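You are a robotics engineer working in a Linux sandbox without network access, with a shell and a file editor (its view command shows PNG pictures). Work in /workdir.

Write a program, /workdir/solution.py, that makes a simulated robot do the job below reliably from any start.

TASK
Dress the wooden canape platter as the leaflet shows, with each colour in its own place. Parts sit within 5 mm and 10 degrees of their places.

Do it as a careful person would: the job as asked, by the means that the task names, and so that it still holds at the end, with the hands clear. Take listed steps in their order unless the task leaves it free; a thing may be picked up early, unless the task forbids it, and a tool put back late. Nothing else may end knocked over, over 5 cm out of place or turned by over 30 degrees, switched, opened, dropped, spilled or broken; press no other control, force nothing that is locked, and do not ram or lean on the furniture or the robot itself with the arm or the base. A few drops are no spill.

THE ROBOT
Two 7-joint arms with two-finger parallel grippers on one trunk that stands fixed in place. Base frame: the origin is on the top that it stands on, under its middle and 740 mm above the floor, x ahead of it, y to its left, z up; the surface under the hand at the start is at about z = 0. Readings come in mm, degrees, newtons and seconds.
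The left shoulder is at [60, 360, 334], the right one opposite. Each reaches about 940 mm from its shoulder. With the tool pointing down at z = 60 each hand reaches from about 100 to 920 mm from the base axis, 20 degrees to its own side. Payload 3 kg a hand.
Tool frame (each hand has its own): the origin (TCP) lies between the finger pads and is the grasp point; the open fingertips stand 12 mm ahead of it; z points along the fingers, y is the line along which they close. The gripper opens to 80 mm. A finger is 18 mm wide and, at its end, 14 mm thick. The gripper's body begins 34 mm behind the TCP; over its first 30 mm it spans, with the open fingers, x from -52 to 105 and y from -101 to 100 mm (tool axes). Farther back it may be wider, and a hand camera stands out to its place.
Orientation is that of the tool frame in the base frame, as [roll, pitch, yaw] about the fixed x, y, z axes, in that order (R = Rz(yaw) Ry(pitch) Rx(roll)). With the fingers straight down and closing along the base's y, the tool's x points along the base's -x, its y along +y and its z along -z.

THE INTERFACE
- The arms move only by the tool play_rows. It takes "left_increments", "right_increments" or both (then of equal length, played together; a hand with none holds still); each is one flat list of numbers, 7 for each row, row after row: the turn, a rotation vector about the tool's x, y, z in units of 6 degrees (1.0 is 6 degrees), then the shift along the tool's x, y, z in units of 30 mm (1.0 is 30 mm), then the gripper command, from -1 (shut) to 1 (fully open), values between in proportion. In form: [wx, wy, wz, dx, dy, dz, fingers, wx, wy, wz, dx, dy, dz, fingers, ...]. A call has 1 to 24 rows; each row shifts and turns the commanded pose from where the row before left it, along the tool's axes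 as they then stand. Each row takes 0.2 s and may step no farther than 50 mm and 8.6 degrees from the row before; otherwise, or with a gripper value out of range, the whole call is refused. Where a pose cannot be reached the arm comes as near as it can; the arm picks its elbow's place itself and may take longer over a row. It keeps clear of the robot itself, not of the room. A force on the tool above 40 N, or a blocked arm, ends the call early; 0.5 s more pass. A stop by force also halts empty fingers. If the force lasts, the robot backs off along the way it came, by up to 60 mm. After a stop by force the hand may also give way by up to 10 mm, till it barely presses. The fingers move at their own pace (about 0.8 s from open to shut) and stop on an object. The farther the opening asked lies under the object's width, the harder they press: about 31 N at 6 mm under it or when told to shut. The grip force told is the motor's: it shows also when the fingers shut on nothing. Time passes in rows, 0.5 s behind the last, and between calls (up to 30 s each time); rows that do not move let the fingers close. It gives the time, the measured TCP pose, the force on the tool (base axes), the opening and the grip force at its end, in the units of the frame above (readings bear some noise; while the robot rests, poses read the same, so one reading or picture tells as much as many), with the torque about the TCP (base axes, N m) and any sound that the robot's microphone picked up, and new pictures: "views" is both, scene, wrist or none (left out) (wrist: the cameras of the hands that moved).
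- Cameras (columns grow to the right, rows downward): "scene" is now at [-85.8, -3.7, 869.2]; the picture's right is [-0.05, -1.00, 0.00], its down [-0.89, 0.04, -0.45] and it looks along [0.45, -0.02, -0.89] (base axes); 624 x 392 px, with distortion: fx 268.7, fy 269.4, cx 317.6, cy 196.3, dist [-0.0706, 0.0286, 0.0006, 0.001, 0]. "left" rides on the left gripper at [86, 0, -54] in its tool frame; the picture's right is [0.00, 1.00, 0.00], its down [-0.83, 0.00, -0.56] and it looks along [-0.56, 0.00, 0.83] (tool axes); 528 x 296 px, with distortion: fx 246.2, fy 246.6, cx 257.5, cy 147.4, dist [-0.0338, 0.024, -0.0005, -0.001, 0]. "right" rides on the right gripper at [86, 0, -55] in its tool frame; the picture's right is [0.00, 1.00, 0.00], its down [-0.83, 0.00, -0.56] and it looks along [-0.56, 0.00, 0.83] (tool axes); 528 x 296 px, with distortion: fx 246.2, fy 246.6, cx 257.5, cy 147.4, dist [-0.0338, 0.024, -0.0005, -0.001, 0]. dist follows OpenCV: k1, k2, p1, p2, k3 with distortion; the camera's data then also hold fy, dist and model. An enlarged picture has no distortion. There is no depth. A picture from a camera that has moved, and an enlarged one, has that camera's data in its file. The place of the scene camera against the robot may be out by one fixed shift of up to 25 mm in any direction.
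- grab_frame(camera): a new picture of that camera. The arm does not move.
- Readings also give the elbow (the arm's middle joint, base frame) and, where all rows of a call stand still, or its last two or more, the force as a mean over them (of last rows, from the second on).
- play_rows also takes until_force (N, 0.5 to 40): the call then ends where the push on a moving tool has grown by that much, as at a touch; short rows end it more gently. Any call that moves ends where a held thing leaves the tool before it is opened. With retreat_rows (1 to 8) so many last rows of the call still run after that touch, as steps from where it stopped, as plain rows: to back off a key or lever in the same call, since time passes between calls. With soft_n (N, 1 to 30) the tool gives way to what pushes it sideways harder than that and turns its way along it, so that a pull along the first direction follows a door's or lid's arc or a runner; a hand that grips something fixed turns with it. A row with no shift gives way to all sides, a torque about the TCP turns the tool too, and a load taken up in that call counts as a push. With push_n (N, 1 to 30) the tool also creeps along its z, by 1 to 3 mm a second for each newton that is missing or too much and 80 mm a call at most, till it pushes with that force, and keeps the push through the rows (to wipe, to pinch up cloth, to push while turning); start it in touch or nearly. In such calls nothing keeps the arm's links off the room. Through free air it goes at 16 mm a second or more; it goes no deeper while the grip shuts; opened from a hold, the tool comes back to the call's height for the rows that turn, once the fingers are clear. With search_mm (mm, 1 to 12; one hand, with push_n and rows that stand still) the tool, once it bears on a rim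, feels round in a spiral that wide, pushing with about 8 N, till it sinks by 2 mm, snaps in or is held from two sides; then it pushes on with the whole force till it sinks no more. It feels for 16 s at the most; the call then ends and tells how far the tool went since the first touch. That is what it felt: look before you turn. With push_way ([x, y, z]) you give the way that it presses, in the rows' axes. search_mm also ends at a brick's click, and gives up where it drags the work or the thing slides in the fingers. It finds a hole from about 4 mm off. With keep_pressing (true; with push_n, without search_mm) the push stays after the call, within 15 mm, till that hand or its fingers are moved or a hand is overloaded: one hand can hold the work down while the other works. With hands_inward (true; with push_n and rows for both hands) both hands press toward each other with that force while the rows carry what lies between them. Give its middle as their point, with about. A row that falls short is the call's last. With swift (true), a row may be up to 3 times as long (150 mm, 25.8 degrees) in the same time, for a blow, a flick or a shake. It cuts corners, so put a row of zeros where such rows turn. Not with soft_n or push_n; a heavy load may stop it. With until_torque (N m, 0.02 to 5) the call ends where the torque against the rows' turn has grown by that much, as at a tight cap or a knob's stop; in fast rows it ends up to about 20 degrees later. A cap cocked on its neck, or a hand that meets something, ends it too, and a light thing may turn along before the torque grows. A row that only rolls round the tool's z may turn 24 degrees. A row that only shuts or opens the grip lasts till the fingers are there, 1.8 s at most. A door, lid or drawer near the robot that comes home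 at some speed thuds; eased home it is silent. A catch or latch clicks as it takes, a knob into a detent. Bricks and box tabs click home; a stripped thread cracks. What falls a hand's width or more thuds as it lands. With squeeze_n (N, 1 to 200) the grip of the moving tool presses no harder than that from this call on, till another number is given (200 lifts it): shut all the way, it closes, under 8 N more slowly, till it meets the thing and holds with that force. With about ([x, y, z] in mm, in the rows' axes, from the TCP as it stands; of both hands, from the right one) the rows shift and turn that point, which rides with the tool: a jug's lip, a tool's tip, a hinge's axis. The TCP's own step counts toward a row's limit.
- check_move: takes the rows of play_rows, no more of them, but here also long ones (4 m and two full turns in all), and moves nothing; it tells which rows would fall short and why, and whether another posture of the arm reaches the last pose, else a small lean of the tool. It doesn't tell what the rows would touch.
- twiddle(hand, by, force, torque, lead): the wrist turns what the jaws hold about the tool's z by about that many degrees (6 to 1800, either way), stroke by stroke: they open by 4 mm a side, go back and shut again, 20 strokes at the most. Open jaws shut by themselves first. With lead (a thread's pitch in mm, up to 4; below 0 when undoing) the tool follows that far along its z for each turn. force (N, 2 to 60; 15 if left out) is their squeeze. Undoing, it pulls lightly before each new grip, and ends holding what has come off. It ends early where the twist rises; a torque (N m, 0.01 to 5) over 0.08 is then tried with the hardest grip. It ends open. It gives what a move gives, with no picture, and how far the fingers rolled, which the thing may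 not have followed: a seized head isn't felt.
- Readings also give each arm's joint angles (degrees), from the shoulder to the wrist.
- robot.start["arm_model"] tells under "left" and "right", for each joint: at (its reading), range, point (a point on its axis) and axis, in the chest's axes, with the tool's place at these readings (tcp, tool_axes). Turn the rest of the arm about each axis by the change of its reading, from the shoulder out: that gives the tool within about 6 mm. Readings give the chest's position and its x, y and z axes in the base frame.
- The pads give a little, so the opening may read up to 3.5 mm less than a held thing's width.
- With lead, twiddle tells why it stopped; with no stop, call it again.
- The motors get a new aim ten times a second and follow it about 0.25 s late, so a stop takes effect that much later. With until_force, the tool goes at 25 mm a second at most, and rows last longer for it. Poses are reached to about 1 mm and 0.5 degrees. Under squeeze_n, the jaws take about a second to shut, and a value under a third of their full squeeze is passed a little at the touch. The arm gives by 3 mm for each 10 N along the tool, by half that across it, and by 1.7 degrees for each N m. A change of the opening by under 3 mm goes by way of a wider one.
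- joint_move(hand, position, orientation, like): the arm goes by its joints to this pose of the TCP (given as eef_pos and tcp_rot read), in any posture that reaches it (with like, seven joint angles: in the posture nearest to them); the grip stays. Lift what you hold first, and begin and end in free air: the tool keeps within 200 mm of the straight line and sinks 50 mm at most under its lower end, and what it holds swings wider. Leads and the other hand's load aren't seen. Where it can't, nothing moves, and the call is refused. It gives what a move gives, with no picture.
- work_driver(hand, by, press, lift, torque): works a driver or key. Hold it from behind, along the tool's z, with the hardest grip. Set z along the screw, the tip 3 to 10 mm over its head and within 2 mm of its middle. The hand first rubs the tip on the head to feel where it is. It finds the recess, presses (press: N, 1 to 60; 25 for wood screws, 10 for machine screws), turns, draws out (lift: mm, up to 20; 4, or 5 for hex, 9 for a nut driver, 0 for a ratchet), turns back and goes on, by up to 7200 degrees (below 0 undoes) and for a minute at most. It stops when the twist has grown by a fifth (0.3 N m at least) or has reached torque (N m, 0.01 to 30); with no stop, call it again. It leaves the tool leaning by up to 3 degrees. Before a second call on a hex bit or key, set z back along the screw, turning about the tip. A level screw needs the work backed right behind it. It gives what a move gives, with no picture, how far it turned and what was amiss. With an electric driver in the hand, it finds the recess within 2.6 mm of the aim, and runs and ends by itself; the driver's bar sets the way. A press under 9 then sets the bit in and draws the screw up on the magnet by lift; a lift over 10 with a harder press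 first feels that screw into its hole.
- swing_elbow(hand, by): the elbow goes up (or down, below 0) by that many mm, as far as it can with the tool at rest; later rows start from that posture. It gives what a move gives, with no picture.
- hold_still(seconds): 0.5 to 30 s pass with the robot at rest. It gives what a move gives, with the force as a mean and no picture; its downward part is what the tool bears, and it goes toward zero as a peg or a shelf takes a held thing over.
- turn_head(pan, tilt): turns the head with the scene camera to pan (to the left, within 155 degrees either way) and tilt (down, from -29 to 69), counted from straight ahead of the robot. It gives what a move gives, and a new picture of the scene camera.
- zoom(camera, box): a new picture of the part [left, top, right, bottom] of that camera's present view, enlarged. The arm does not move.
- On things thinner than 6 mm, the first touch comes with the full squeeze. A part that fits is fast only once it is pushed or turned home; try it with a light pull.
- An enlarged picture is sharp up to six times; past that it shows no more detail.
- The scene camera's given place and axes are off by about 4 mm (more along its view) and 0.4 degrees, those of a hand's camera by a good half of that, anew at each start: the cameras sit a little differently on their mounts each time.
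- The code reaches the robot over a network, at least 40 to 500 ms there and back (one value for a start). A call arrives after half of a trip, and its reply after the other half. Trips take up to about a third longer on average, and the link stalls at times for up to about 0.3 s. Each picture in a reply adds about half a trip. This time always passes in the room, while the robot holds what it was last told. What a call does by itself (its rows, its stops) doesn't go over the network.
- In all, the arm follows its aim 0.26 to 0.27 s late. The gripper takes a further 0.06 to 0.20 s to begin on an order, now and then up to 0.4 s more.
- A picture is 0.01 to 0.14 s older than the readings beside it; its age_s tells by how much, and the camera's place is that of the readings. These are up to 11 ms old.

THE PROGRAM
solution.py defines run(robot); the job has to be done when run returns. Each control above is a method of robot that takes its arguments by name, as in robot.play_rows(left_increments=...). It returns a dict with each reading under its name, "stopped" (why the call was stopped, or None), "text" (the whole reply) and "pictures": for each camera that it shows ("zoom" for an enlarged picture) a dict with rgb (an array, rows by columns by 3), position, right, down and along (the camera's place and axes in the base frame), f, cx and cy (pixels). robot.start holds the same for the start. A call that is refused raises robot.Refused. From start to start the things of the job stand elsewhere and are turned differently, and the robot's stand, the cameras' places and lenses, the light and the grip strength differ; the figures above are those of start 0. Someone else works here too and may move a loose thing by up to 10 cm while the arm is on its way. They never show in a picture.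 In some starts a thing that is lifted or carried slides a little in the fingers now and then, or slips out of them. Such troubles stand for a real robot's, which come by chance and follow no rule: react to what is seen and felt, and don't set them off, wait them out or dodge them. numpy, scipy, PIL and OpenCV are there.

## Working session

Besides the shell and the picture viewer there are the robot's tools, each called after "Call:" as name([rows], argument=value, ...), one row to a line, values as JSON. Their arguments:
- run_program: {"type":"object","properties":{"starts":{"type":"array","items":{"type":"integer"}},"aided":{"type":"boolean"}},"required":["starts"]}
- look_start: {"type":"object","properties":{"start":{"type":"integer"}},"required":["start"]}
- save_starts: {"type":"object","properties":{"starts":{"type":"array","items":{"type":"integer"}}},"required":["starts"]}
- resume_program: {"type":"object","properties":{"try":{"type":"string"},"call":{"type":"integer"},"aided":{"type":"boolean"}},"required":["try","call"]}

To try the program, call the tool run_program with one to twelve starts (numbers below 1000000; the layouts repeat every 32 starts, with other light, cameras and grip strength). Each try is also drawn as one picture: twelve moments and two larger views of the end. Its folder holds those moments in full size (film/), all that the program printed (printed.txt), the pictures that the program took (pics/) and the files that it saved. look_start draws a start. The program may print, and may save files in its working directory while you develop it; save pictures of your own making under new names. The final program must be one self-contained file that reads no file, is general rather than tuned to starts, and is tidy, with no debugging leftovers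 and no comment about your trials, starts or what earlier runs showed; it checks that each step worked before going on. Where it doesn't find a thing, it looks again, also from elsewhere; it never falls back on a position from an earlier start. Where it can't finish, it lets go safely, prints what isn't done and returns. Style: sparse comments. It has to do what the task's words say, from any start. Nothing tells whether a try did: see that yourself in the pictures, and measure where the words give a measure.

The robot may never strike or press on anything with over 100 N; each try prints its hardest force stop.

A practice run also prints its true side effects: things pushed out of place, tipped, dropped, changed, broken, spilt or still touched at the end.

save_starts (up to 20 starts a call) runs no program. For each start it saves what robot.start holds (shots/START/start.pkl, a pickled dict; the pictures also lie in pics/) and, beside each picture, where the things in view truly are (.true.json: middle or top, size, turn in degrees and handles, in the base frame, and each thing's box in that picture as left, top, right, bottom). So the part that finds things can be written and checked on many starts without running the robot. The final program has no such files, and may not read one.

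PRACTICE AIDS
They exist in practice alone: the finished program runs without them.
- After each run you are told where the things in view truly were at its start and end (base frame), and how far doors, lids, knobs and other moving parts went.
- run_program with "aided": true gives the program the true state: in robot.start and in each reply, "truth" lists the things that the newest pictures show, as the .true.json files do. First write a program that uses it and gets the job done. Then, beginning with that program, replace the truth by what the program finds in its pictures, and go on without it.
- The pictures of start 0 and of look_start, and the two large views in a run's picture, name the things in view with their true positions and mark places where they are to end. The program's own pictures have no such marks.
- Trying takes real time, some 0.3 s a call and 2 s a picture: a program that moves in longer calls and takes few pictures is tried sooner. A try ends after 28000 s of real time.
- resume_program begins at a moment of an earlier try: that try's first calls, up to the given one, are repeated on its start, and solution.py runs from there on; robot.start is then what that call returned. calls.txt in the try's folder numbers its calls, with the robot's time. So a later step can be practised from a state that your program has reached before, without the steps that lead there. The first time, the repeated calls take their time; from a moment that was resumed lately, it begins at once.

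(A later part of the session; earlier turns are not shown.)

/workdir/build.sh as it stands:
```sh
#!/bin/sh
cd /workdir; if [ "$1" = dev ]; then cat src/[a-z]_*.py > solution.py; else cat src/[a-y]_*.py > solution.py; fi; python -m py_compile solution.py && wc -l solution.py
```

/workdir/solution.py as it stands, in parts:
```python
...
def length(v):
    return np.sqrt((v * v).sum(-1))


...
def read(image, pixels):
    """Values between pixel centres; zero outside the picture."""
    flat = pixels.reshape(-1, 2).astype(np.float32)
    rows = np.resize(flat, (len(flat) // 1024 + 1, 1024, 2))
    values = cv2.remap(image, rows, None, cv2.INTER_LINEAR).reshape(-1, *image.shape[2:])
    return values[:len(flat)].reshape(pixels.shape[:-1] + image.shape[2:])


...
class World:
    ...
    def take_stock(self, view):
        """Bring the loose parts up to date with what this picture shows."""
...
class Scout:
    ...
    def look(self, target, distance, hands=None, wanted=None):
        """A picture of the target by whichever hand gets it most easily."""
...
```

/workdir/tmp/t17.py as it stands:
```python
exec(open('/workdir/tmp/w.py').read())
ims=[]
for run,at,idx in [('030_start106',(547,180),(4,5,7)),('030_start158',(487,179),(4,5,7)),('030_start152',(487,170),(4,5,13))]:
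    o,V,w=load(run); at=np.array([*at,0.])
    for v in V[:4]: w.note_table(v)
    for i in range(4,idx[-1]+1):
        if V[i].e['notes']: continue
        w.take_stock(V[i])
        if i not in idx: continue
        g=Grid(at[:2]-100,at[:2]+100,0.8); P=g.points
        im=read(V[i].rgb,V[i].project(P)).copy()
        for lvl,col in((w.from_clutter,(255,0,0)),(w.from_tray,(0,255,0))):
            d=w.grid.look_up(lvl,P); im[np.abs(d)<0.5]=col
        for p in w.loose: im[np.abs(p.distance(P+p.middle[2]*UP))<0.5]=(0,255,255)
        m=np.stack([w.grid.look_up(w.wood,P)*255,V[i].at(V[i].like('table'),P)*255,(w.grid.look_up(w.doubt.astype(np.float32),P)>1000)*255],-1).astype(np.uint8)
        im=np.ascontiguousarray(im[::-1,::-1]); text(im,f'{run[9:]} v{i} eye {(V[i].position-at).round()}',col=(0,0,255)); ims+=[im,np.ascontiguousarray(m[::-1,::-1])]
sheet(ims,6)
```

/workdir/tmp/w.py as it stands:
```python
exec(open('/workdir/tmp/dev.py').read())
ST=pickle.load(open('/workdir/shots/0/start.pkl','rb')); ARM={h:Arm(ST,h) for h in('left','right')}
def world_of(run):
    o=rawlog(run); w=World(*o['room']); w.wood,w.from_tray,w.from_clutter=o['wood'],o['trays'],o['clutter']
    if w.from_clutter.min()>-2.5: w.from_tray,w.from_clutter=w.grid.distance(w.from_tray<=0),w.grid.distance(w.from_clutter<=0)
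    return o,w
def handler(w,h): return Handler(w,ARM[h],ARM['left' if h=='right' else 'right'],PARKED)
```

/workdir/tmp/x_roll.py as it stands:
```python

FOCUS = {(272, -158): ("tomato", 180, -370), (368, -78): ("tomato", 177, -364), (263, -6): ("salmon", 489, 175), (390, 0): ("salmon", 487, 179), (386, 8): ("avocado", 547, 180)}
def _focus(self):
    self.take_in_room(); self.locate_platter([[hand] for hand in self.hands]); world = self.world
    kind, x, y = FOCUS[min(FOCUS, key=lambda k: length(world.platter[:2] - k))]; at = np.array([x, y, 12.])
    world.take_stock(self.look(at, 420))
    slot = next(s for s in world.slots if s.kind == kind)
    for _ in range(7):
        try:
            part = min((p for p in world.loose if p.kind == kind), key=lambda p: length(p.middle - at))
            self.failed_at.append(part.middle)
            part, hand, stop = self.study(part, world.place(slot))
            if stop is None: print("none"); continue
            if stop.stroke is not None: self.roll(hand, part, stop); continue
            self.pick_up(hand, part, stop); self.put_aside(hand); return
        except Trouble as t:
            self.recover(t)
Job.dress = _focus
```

View /workdir/tmp/g1.png

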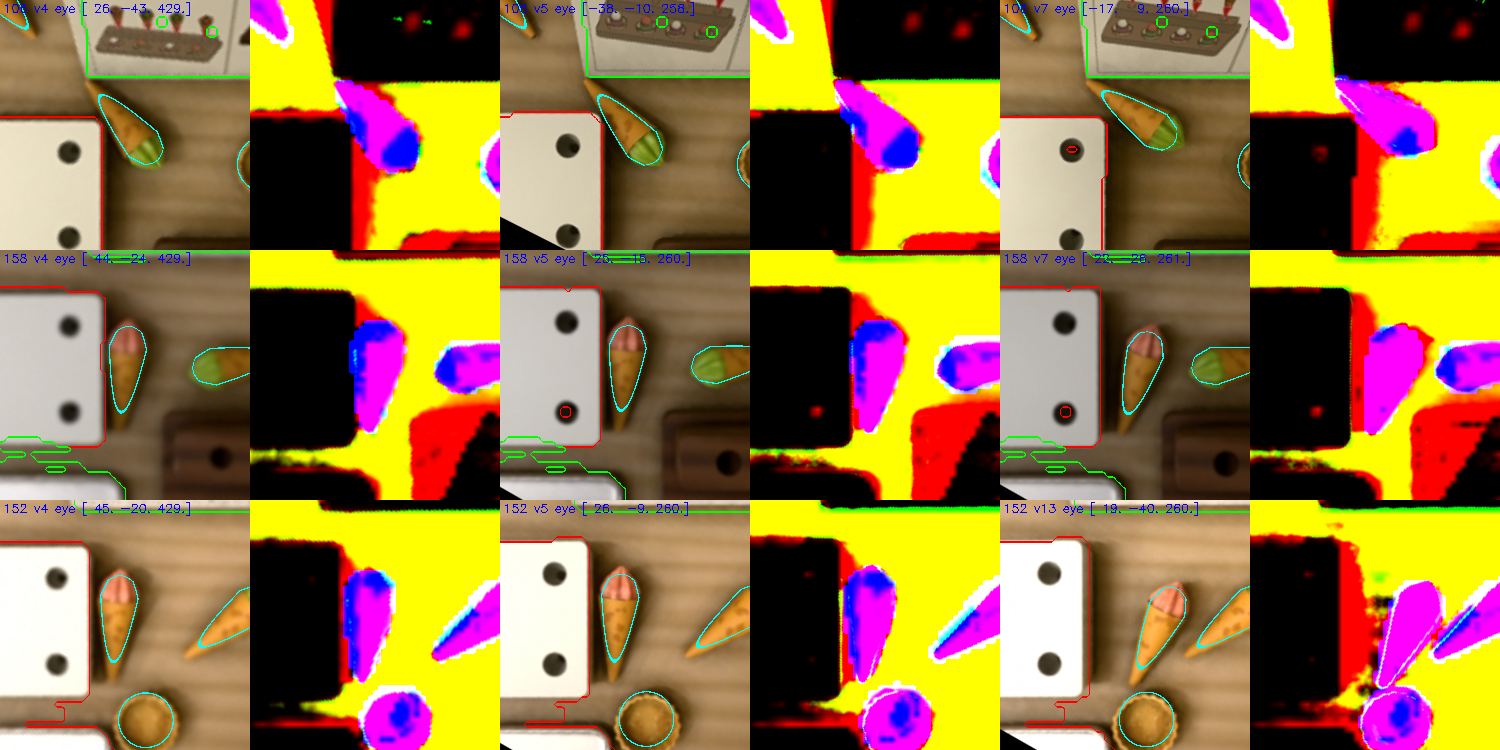

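View /workdir/tmp/g.png

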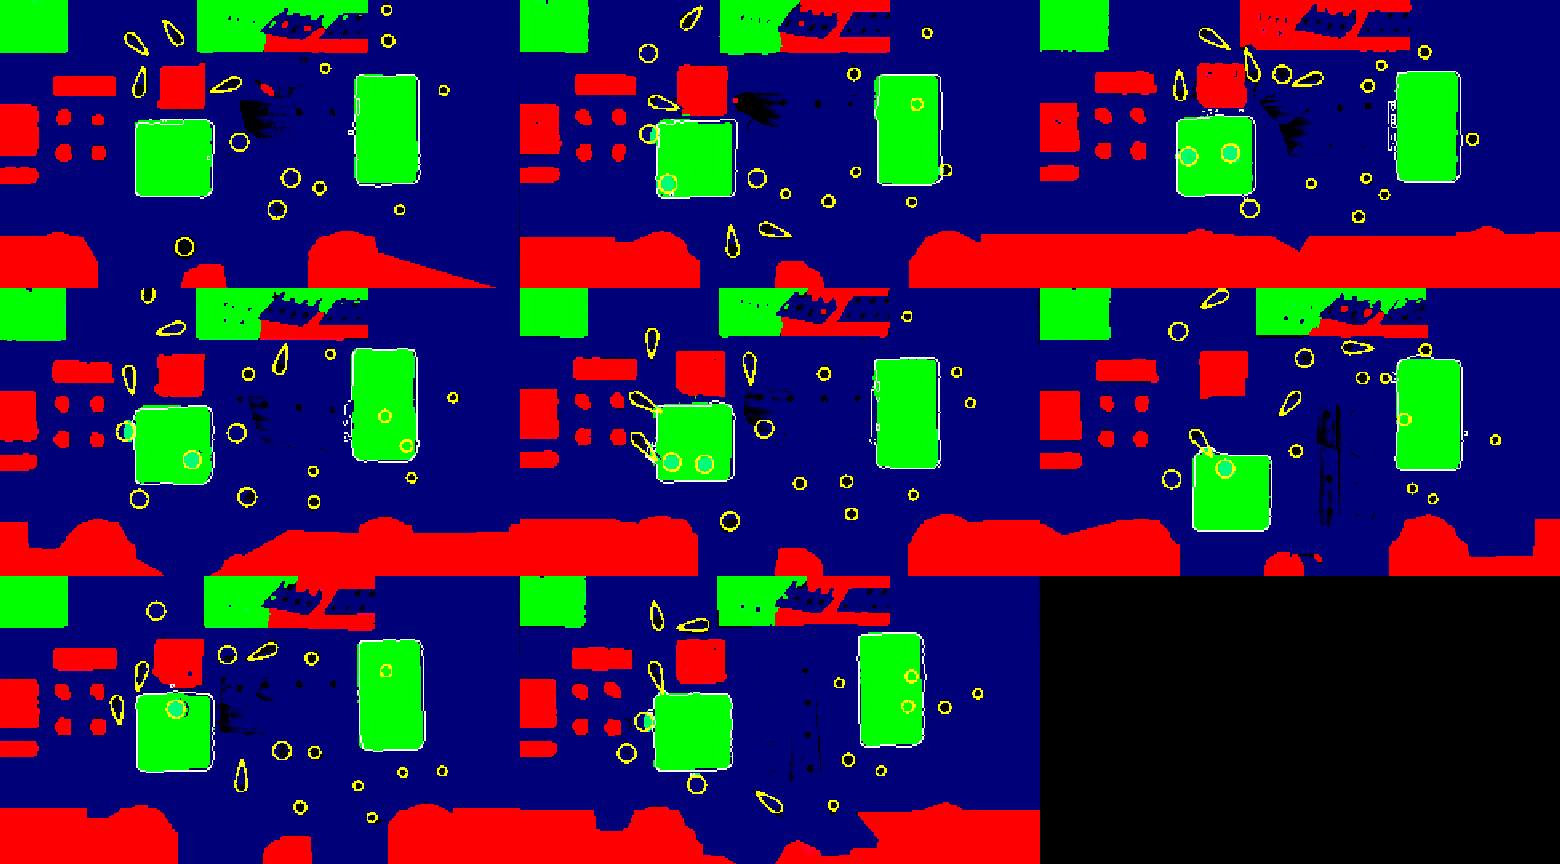

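```bash
cd /workdir; python - <<'E'
s=open('/workdir/tmp/x_roll.py').read()
s=s.replace('''    slot = next(''','''    if not any(length(p.middle - at) < 20 for p in world.loose):
        kind, at = "mozzarella", np.array([367, -286, 15.]); world.take_stock(self.look(at, 420))
    slot = next(''')
open('/workdir/tmp/x_roll.py','w').write(s)
E
./build.sh dev; cat tmp/x_roll.py >> solution.py
```

```text
1912 solution.py
```

Call:
run_program(starts=[184,190,170,191,181,213], aided=true)

```text
start 184: the program ran to its end; ended at 253 s after 64 calls; force stops 0; side effects: none; picture: runs/031_start184/film.png
truly, at the start (base frame, mm): canape platter middle [263.0, -6.0, 24.0], turned 166.0 degrees; tart shell middle [277.0, 399.0, 8.0], turned -172.0 degrees; beetroot cup middle [487.0, -272.0, 15.0], turned -24.0 degrees; mozzarella pearl middle [340.0, -413.0, 11.0], turned 137.0 degrees; salmon cone middle [489.0, 175.0, 11.0], turned 82.0 degrees; tart shell middle [293.0, 261.0, 12.0], turned -155.0 degrees; cucumber cup middle [651.0, -298.0, 11.0], turned -171.0 degrees; cherry tomato middle [514.0, -117.0, 11.0], turned -131.0 degrees; avocado cone middle [491.0, 86.0, 11.0], turned 34.0 degrees; tart shell middle [145.0, 211.0, 8.0], turned 120.0 degrees; beetroot cup middle [411.0, -275.0, 15.0], turned -111.0 degrees; mozzarella pearl middle [275.0, -377.0, 11.0], turned 34.0 degrees; avocado cone middle [531.0, -9.0, 11.0], turned -15.0 degrees; tart shell middle [413.0, 152.0, 8.0], turned -178.0 degrees; cucumber cup middle [436.0, -383.0, 11.0], turned 36.0 degrees; cherry tomato middle [203.0, -259.0, 11.0], turned 98.0 degrees
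truly, at the end (base frame, mm): canape platter middle [263.0, -6.0, 24.0], turned 166.0 degrees; tart shell middle [277.0, 399.0, 8.0], turned -172.0 degrees; beetroot cup middle [487.0, -272.0, 15.0], turned -24.0 degrees; mozzarella pearl middle [340.0, -413.0, 11.0], turned 137.0 degrees; salmon cone middle [582.0, -436.0, 11.0], turned -97.0 degrees; tart shell middle [293.0, 261.0, 12.0], turned -155.0 degrees; cucumber cup middle [651.0, -298.0, 11.0], turned -171.0 degrees; cherry tomato middle [514.0, -117.0, 11.0], turned -131.0 degrees; avocado cone middle [491.0, 86.0, 11.0], turned 34.0 degrees; tart shell middle [145.0, 211.0, 8.0], turned 120.0 degrees; beetroot cup middle [411.0, -275.0, 15.0], turned -111.0 degrees; mozzarella pearl middle [275.0, -377.0, 11.0], turned 34.0 degrees; avocado cone middle [531.0, -9.0, 11.0], turned -15.0 degrees; tart shell middle [413.0, 152.0, 8.0], turned -178.0 degrees; cucumber cup middle [436.0, -383.0, 11.0], turned 36.0 degrees; cherry tomato middle [203.0, -259.0, 11.0], turned 98.0 degrees
the fingers do not get down to the salmon
Not done: the platter lacks tart, tart, tart, tart, beetroot, cucumber, beetroot, cucumber, mozzarella, tomato, mozzarella, tomato, salmon, avocado, avocado, salmon.

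start 190: the program ran to its end; ended at 256 s after 70 calls; force stops 0; side effects: none; picture: runs/031_start190/film.png
truly, at the start (base frame, mm): canape platter middle [390.0, 0.0, 24.0], turned -90.0 degrees; tart shell middle [193.0, -83.0, 8.0], turned -61.0 degrees; beetroot cup middle [275.0, -15.0, 11.0], turned -167.0 degrees; mozzarella pearl middle [286.0, -426.0, 11.0], turned -43.0 degrees; salmon cone middle [207.0, 97.0, 11.0], turned 154.0 degrees; tart shell middle [255.0, 410.0, 8.0], turned -91.0 degrees; cucumber cup middle [344.0, -300.0, 15.0], turned 51.0 degrees; cherry tomato middle [534.0, -138.0, 11.0], turned 10.0 degrees; avocado cone middle [650.0, 291.0, 11.0], turned -85.0 degrees; tart shell middle [567.0, 358.0, 8.0], turned 131.0 degrees; beetroot cup middle [281.0, -149.0, 11.0], turned 46.0 degrees; mozzarella pearl middle [166.0, -161.0, 11.0], turned -135.0 degrees; avocado cone middle [498.0, 86.0, 11.0], turned -167.0 degrees; tart shell middle [510.0, 0.0, 8.0], turned 51.0 degrees; cucumber cup middle [615.0, -253.0, 11.0], turned -75.0 degrees; cherry tomato middle [544.0, -78.0, 11.0], turned 94.0 degrees
truly, at the end (base frame, mm): canape platter middle [390.0, 0.0, 24.0], turned -90.0 degrees; tart shell middle [193.0, -83.0, 8.0], turned -61.0 degrees; beetroot cup middle [275.0, -15.0, 11.0], turned -167.0 degrees; mozzarella pearl middle [286.0, -426.0, 11.0], turned -43.0 degrees; salmon cone middle [207.0, 97.0, 11.0], turned 154.0 degrees; tart shell middle [255.0, 410.0, 8.0], turned -91.0 degrees; cucumber cup middle [344.0, -300.0, 15.0], turned 51.0 degrees; cherry tomato middle [534.0, -138.0, 11.0], turned 10.0 degrees; avocado cone middle [650.0, 291.0, 11.0], turned -85.0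 degrees; tart shell middle [567.0, 358.0, 8.0], turned 131.0 degrees; beetroot cup middle [281.0, -149.0, 11.0], turned 46.0 degrees; mozzarella pearl middle [166.0, -161.0, 11.0], turned -135.0 degrees; avocado cone middle [498.0, 86.0, 11.0], turned -167.0 degrees; tart shell middle [510.0, 0.0, 8.0], turned 51.0 degrees; cucumber cup middle [615.0, -253.0, 11.0], turned -75.0 degrees; cherry tomato middle [544.0, -78.0, 11.0], turned 94.0 degrees
the fingers do not get down to the salmon
Not done: the platter lacks tart, tart, tart, tart, beetroot, cucumber, beetroot, cucumber, mozzarella, tomato, mozzarella, tomato, salmon, avocado, avocado, salmon.

start 170: the program ran to its end; ended at 442 s after 110 calls; force stops 0; side effects: none; picture: runs/031_start170/film.png
truly, at the start (base frame, mm): canape platter middle [386.0, 7.0, 24.0], turned -90.0 degrees; tart shell middle [247.0, 95.0, 8.0], turned -123.0 degrees; beetroot cup middle [283.0, -307.0, 15.0], turned 41.0 degrees; mozzarella pearl middle [372.0, -431.0, 11.0], turned -28.0 degrees; salmon cone middle [648.0, 280.0, 11.0], turned 134.0 degrees; tart shell middle [149.0, 215.0, 8.0], turned 29.0 degrees; cucumber cup middle [253.0, -104.0, 11.0], turned -98.0 degrees; cherry tomato middle [185.0, -202.0, 11.0], turned 15.0 degrees; avocado cone middle [550.0, 382.0, 11.0], turned 163.0 degrees; tart shell middle [437.0, 373.0, 8.0], turned -2.0 degrees; beetroot cup middle [239.0, 4.0, 11.0], turned -158.0 degrees; mozzarella pearl middle [368.0, -374.0, 11.0], turned 23.0 degrees; avocado cone middle [547.0, 180.0, 11.0], turned -46.0 degrees; tart shell middle [515.0, 67.0, 8.0], turned -98.0 degrees; cucumber cup middle [335.0, -203.0, 15.0], turned 40.0 degrees; cherry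 tomato middle [458.0, -415.0, 11.0], turned 82.0 degrees
truly, at the end (base frame, mm): canape platter middle [386.0, 7.0, 24.0], turned -90.0 degrees; tart shell middle [247.0, 95.0, 8.0], turned -123.0 degrees; beetroot cup middle [283.0, -307.0, 15.0], turned 41.0 degrees; mozzarella pearl middle [372.0, -431.0, 11.0], turned -28.0 degrees; salmon cone middle [648.0, 280.0, 11.0], turned 134.0 degrees; tart shell middle [149.0, 215.0, 8.0], turned 29.0 degrees; cucumber cup middle [253.0, -104.0, 11.0], turned -98.0 degrees; cherry tomato middle [185.0, -202.0, 11.0], turned 15.0 degrees; avocado cone middle [550.0, 382.0, 11.0], turned 163.0 degrees; tart shell middle [437.0, 373.0, 8.0], turned -2.0 degrees; beetroot cup middle [239.0, 4.0, 11.0], turned -158.0 degrees; mozzarella pearl middle [368.0, -374.0, 11.0], turned 23.0 degrees; avocado cone middle [643.0, 381.0, 11.0], turned -24.0 degrees; tart shell middle [515.0, 67.0, 8.0], turned -98.0 degrees; cucumber cup middle [335.0, -203.0, 15.0], turned 40.0 degrees; cherry tomato middle [458.0, -415.0, 11.0], turned 82.0 degrees
the fingers do not get down to the avocado
the fingers do not get down to the avocado
the fingers do not get down to the avocado
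the fingers do not get down to the avocado
Not done: the platter lacks tart, tart, tart, tart, beetroot, cucumber, beetroot, cucumber, mozzarella, tomato, mozzarella, tomato, salmon, avocado, avocado, salmon.

start 191: the program ran to its end; ended at 188 s after 55 calls; force stops 0; side effects: none; picture: runs/031_start191/film.png
truly, at the start (base frame, mm): canape platter middle [273.0, -158.0, 24.0], turned 0.0 degrees; tart shell middle [597.0, 265.0, 8.0], turned 177.0 degrees; beetroot cup middle [299.0, -28.0, 11.0], turned -148.0 degrees; mozzarella pearl middle [327.0, -526.0, 11.0], turned 131.0 degrees; salmon cone middle [413.0, -11.0, 11.0], turned 49.0 degrees; tart shell middle [531.0, -49.0, 8.0], turned 42.0 degrees; cucumber cup middle [380.0, -300.0, 15.0], turned -109.0 degrees; avocado cone middle [319.0, 206.0, 16.0], turned 128.0 degrees; tart shell middle [229.0, 281.0, 8.0], turned -29.0 degrees; beetroot cup middle [481.0, -194.0, 11.0], turned -86.0 degrees; mozzarella pearl middle [207.0, -319.0, 11.0], turned 135.0 degrees; avocado cone middle [675.0, 177.0, 11.0], turned 29.0 degrees; tart shell middle [255.0, 148.0, 12.0], turned 134.0 degrees; cucumber cup middle [551.0, -352.0, 11.0], turned 3.0 degrees; cherry tomato middle [481.0, -252.0, 11.0], turned -5.0 degrees; salmon cone middle [557.0, -184.0, 11.0], turned -180.0 degrees
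truly, at the end (base frame, mm): canape platter middle [273.0, -158.0, 24.0], turned 0.0 degrees; tart shell middle [597.0, 265.0, 8.0], turned 177.0 degrees; beetroot cup middle [299.0, -28.0, 11.0], turned -148.0 degrees; mozzarella pearl middle [327.0, -526.0, 11.0], turned 131.0 degrees; salmon cone middle [413.0, -11.0, 11.0], turned 49.0 degrees; tart shell middle [531.0, -49.0, 8.0], turned 42.0 degrees; cucumber cup middle [380.0, -300.0, 15.0], turned -109.0 degrees; cherry tomato middle [367.0, 56.0, 11.0], turned 57.0 degrees; avocado cone middle [319.0, 206.0, 16.0], turned 128.0 degrees; tart shell middle [229.0, 281.0, 8.0], turned -29.0 degrees; beetroot cup middle [481.0, -194.0, 11.0], turned -86.0 degrees; mozzarella pearl middle [207.0, -319.0, 11.0], turned 135.0 degrees; avocado cone middle [675.0, 177.0, 11.0], turned 29.0 degrees; tart shell middle [255.0, 148.0, 12.0], turned 134.0 degrees; cucumber cup middle [551.0, -352.0, 11.0], turned 3.0 degrees; cherry tomato middle [481.0, -252.0, 11.0], turned -5.0 degrees
Not done: the platter lacks tart, tart, tart, tart, beetroot, cucumber, beetroot, cucumber, mozzarella, tomato, mozzarella, tomato, salmon, avocado, avocado, salmon.

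start 181: the program ran to its end; ended at 100 s after 40 calls; force stops 0; side effects: none; picture: runs/031_start181/film.png
truly, at the start (base frame, mm): canape platter middle [390.0, 0.0, 24.0], turned -90.0 degrees; tart shell middle [97.0, 78.0, 8.0], turned -22.0 degrees; beetroot cup middle [222.0, -164.0, 11.0], turned 86.0 degrees; mozzarella pearl middle [270.0, -41.0, 11.0], turned 60.0 degrees; salmon cone middle [686.0, 309.0, 11.0], turned -69.0 degrees; tart shell middle [381.0, 256.0, 12.0], turned 100.0 degrees; cucumber cup middle [296.0, -291.0, 15.0], turned -164.0 degrees; cherry tomato middle [193.0, -336.0, 11.0], turned 165.0 degrees; avocado cone middle [272.0, 131.0, 11.0], turned -99.0 degrees; tart shell middle [195.0, 5.0, 8.0], turned -22.0 degrees; beetroot cup middle [244.0, -241.0, 11.0], turned 29.0 degrees; mozzarella pearl middle [367.0, -286.0, 15.0], turned 92.0 degrees; avocado cone middle [472.0, 343.0, 11.0], turned -134.0 degrees; tart shell middle [508.0, 125.0, 8.0], turned 133.0 degrees; cucumber cup middle [281.0, 66.0, 11.0], turned -137.0 degrees; cherry tomato middle [532.0, -402.0, 11.0], turned -20.0 degrees
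truly, at the end (base frame, mm): canape platter middle [390.0, 0.0, 24.0], turned -90.0 degrees; tart shell middle [97.0, 78.0, 8.0], turned -22.0 degrees; beetroot cup middle [222.0, -164.0, 11.0], turned 86.0 degrees; mozzarella pearl middle [270.0, -41.0, 11.0], turned 60.0 degrees; salmon cone middle [686.0, 309.0, 11.0], turned -69.0 degrees; tart shell middle [381.0, 256.0, 12.0], turned 100.0 degrees; cucumber cup middle [296.0, -291.0, 15.0], turned -164.0 degrees; cherry tomato middle [193.0, -336.0, 11.0], turned 165.0 degrees; avocado cone middle [272.0, 131.0, 11.0], turned -99.0 degrees; tart shell middle [195.0, 5.0, 8.0], turned -22.0 degrees; beetroot cup middle [244.0, -241.0, 11.0], turned 29.0 degrees; mozzarella pearl middle [199.0, 93.0, 11.0], turned 113.0 degrees; avocado cone middle [472.0, 343.0, 11.0], turned -134.0 degrees; tart shell middle [508.0, 125.0, 8.0], turned 133.0 degrees; cucumber cup middle [281.0, 66.0, 11.0], turned -137.0 degrees; cherry tomato middle [532.0, -402.0, 11.0], turned -20.0 degrees
Not done: the platter lacks tart, tart, tart, tart, beetroot, cucumber, beetroot, cucumber, mozzarella, tomato, mozzarella, tomato, salmon, avocado, avocado, salmon.

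start 213: the program ran to its end; ended at 92 s after 40 calls; force stops 0; side effects: none; picture: runs/031_start213/film.png
truly, at the start (base frame, mm): canape platter middle [390.0, 0.0, 24.0], turned -90.0 degrees; tart shell middle [98.0, 78.0, 8.0], turned -22.0 degrees; beetroot cup middle [222.0, -164.0, 11.0], turned 86.0 degrees; mozzarella pearl middle [270.0, -41.0, 11.0], turned 60.0 degrees; salmon cone middle [686.0, 309.0, 11.0], turned -69.0 degrees; tart shell middle [381.0, 256.0, 12.0], turned 100.0 degrees; cucumber cup middle [296.0, -291.0, 15.0], turned -164.0 degrees; cherry tomato middle [193.0, -336.0, 11.0], turned 165.0 degrees; avocado cone middle [272.0, 131.0, 11.0], turned -99.0 degrees; tart shell middle [195.0, 5.0, 8.0], turned -22.0 degrees; beetroot cup middle [244.0, -241.0, 11.0], turned 29.0 degrees; mozzarella pearl middle [367.0, -286.0, 15.0], turned 92.0 degrees; avocado cone middle [472.0, 343.0, 11.0], turned -134.0 degrees; tart shell middle [508.0, 125.0, 8.0], turned 133.0 degrees; cucumber cup middle [281.0, 66.0, 11.0], turned -137.0 degrees; cherry tomato middle [532.0, -402.0, 11.0], turned -20.0 degrees
truly, at the end (base frame, mm): canape platter middle [390.0, 0.0, 24.0], turned -90.0 degrees; tart shell middle [98.0, 78.0, 8.0], turned -22.0 degrees; beetroot cup middle [222.0, -164.0, 11.0], turned 86.0 degrees; mozzarella pearl middle [270.0, -41.0, 11.0], turned 60.0 degrees; salmon cone middle [686.0, 309.0, 11.0], turned -69.0 degrees; tart shell middle [381.0, 256.0, 12.0], turned 100.0 degrees; cucumber cup middle [296.0, -291.0, 15.0], turned -164.0 degrees; cherry tomato middle [193.0, -336.0, 11.0], turned 165.0 degrees; avocado cone middle [272.0, 131.0, 11.0], turned -99.0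 degrees; tart shell middle [195.0, 5.0, 8.0], turned -22.0 degrees; beetroot cup middle [244.0, -241.0, 11.0], turned 29.0 degrees; mozzarella pearl middle [391.0, -436.0, 11.0], turned 43.0 degrees; avocado cone middle [472.0, 343.0, 11.0], turned -134.0 degrees; tart shell middle [508.0, 125.0, 8.0], turned 133.0 degrees; cucumber cup middle [281.0, 66.0, 11.0], turned -137.0 degrees; cherry tomato middle [532.0, -402.0, 11.0], turned -20.0 degrees
Not done: the platter lacks tart, tart, tart, tart, beetroot, cucumber, beetroot, cucumber, mozzarella, tomato, mozzarella, tomato, salmon, avocado, avocado, salmon.
```

```bash
cd /workdir; for s in 184 190 170 191 181 213; do echo "== $s"; python tmp/an.py 031_start$s 4 100 all | grep -v "Not done" | cut -c1-130; done
```

```text
== 184
v5 rather roll 56.3 [-7.1 -32.2 0]
v5 plan salmon right [487.4 176 12.8] ((-4.1), True, ([0, 0, -100]), 0)
v6 hover salmon right [486.5 175.3 12.8] tilt 78.7 yaw -5.3 s 0.90 err [-2.5 0.3 1.8] T 80 yaw 82.0 
v6 lowered [-1.1 0.1 7.8] True
v6 pressed [1.1 0.3 0.1] [-0.4, -0.6, 2.1]
v6 rolled [-5.8 -31.1 -0.8] [0.8, -1.1, 0.8]
v7 plan salmon right [484.7 164 12.7] ((11.5), True, ([-40, 30, -86]), 42)
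v8 hover salmon right [484.6 163.9 12.9] tilt 78.2 yaw -16.2 s 0.94 err [-1.4 -0.1 1.9] T 80 yaw 84.0 
v8 lowered [-0.4 0.8 17.7] True
v8 lowered [0.6 -0.1 10.4] True
v8 PRINT the fingers do not get down to the salmon
v9 plan salmon right [485.2 164.3 12.6] ((11.8), True, ([9, 26, -96]), 39)
v10 hover salmon right [488.1 163.3 12.8] tilt 78.6 yaw -16.3 s 0.92 err [2.1 -0.7 1.8] T 80 yaw 84.0 
v10 lowered [0.5 0 0.7] False
v10 shut 30.3
v10 aside [573.4 -430.7 22.8]
v10 lowered [-0.4 -0.3 3.7] True
v10 real 378 cpu 138 MB 131
== 190
v5 rather roll 74.9 [-7.3 -32.2 0]
v5 plan salmon right [486.5 180.2 11.1] ((-2.5), True, ([0, 0, -100]), 0)
v6 hover salmon right [486 179.1 11.3] tilt 80.2 yaw -5.9 s 0.94 
v6 lowered [-0.2 0.2 9.9] True
v6 pressed [0.1 0.2 -0.1] [-1.1, -0.6, 2.2]
v6 rolled [-7 -31.5 -0.1] [-1.1, -1.8, 3.2]
v7 rather roll 42.2 None
v7 plan salmon right [483.1 168.1 11.8] ((42.2), False, ([-39, 25, -89]), 49)
v8 hover salmon right [482.9 167.4 11.8] tilt 79.5 yaw -17.2 s 0.98 
v8 lowered [-0.1 -0.6 6.3] True
v8 lowered [-0 0.4 6.6] True
v8 PRINT the fingers do not get down to the salmon
v9 rather roll 31.0 None
v9 plan salmon right [482.9 168.4 11.6] ((31.0), False, ([-11, 10, -99]), 66)
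v10 hover salmon right [482.9 168.4 11.9] tilt 79.6 yaw -16.7 s 0.98 
v10 lowered [0.7 -0.4 10.1] True
v10 lowered [-0.4 -0.5 -0.1] False
v10 shut 34.1
v10 aside [204 15.6 17.5]
v10 lowered [0.1 -0 2.9] True
v10 real 377 cpu 142 MB 133
== 170
v5 rather roll 45.3 None
v5 plan avocado left [546.8 180.4 11.5] ((45.3), False, ([35, 34, -87]), 39)
v6 hover avocado left [547.8 180.5 11.8] tilt 79.0 yaw -138.2 s 0.98 err [0.8 0.5 0.8] T 80 yaw -46.0 
v6 lowered [-0.4 -0.4 19.6] True
v6 lowered [-0.3 -0.1 19.5] True
v6 PRINT the fingers do not get down to the avocado
v7 rather roll 54.1 [24.9 -21.7 0]
v7 plan avocado left [547.6 180.8 12.3] ((1.1), True, ([19, -16, -97]), 0)
v8 hover avocado left [546.7 180.1 11.4] tilt 79.4 yaw -138.9 s 0.81 err [-0.3 0.1 0.4] T 80 yaw -46.0 
v8 lowered [-0.1 -0.6 7.3] True
v8 pressed [0.1 0.2 -0.2] [0.1, 0.2, 1.4]
v8 rolled [16.2 -13.9 2.5] [-0.3, -0.4, 0.8]
v9 rather roll 61.3 None
v9 plan avocado left [552.6 177.5 12.3] ((61.3), False, ([28, 33, -90]), 49)
v10 hover avocado left [553.1 176.8 11.9] tilt 78.7 yaw -131.9 s 0.96 err [0.1 0.8 0.9] T 80 yaw -45.0 
v10 lowered [0.2 -0.2 13.2] True
v10 lowered [0.2 -0.3 11.6] True
v10 PRINT the fingers do not get down to the avocado
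v11 rather roll 60.7 None
v11 plan avocado left [552.5 177.3 12.2] ((60.7), False, ([50, 39, -77]), 49)
v12 hover avocado left [553 176.7 12.5] tilt 78.8 yaw -132.0 s 0.96 err [-0 0.7 1.5] T 80 yaw -45.0 
v12 lowered [-0 -0.2 12.4] True
v12 lowered [-0 0 12.9] True
v12 PRINT the fingers do not get down to the avocado
v13 rather roll 79.1 None
v13 plan avocado left [552.7 176.9 12.3] ((79.1), False, ([-8, 2, -100]), 49)
v14 hover avocado left [551.8 175.8 11.9] tilt 79.2 yaw -132.4 s 0.91 err [-1.2 -0.2 0.9] T 80 yaw -45.0 
v14 lowered [0.7 0.6 21.6] True
v14 lowered [0.4 -0.3 21.5] True
v14 PRINT the fingers do not get down to the avocado
v15 plan avocado left [553.1 176.2 12.6] ((23.9), False, ([20, 16, -97]), 39)
v16 hover avocado left [552.6 176.3 11] tilt 79.4 yaw -132.5 s 0.78 err [-0.4 0.3 0] T 80 yaw -45.0 
v16 lowered [0.5 -0.5 -0.3] False
v16 shut 30.4
v16 aside [633.9 358.1 18.7]
v16 lowered [-0.3 0.3 1.7] True
v16 real 567 cpu 238 MB 133
== 191
v5 rather roll None [33 0 0]
v5 plan tomato right [178.3 -369.8 10.9] ((0.1), True, ([-85, 0, -53]), 0)
v6 hover tomato right [180 -369.7 10.5] tilt 0.0 s 1.00 err [-0 0.3 -0.5] T 0 
v6 lowered [-0 1.5 3.8] True
v6 pressed [-0.6 -0.8 -0.3] [-0.1, 0.0, 3.8]
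v6 rolled [5.7 -1.1 -0.7] [-1.3, -0.4, 2.9]
v7 plan tomato left [187.8 -370.8 10.8] ((10.1), True, ([-41, -15, -90]), 47)
v8 hover tomato left [187.6 -370.4 10.7] tilt 0.0 s 1.00 err [-0.4 0.6 -0.3] T 0 
v8 lowered [-0.9 0.1 0.8] False
v8 shut 21.6
v8 aside [374.4 53.6 18.5]
v8 lowered [0.1 -0.4 7] True
v8 real 274 cpu 88 MB 153
== 181
v6 plan mozzarella right [365 -286.5 15] ((2.7), True, ([-12, -21, -97]), 47)
v7 hover mozzarella right [366.9 -286.3 15.4] tilt 0.0 s 0.87 err [-0.1 -0.3 0.4] T 0 
v7 lowered [-0.3 -0.1 0.5] False
v7 shut 21.7
v7 aside [199.1 92.5 18.5]
v7 lowered [-0.4 0.5 2.8] True
v7 real 132 cpu 26 MB 131
== 213
v6 plan mozzarella right [365.4 -286.4 15.1] ((2.6), True, ([-12, -21, -97]), 47)
v7 hover mozzarella right [366.7 -286.4 15.2] tilt 0.0 s 0.61 err [-0.3 -0.4 0.2] T 0 
v7 lowered [-0.8 0.7 -0.1] False
v7 shut 21.8
v7 aside [391.2 -436 17.4]
v7 lowered [0.1 0.2 2.8] True
v7 real 124 cpu 27 MB 131
```

```bash
cd /workdir; sed -i "s/for run,at,idx in .*/for run,at,idx in [('031_start170',(547,180),(5,7,9,11,13,15)),('031_start190',(487,179),(5,7,9))]:/" tmp/t17.py; python tmp/t17.py
```

```text
(no output)
```

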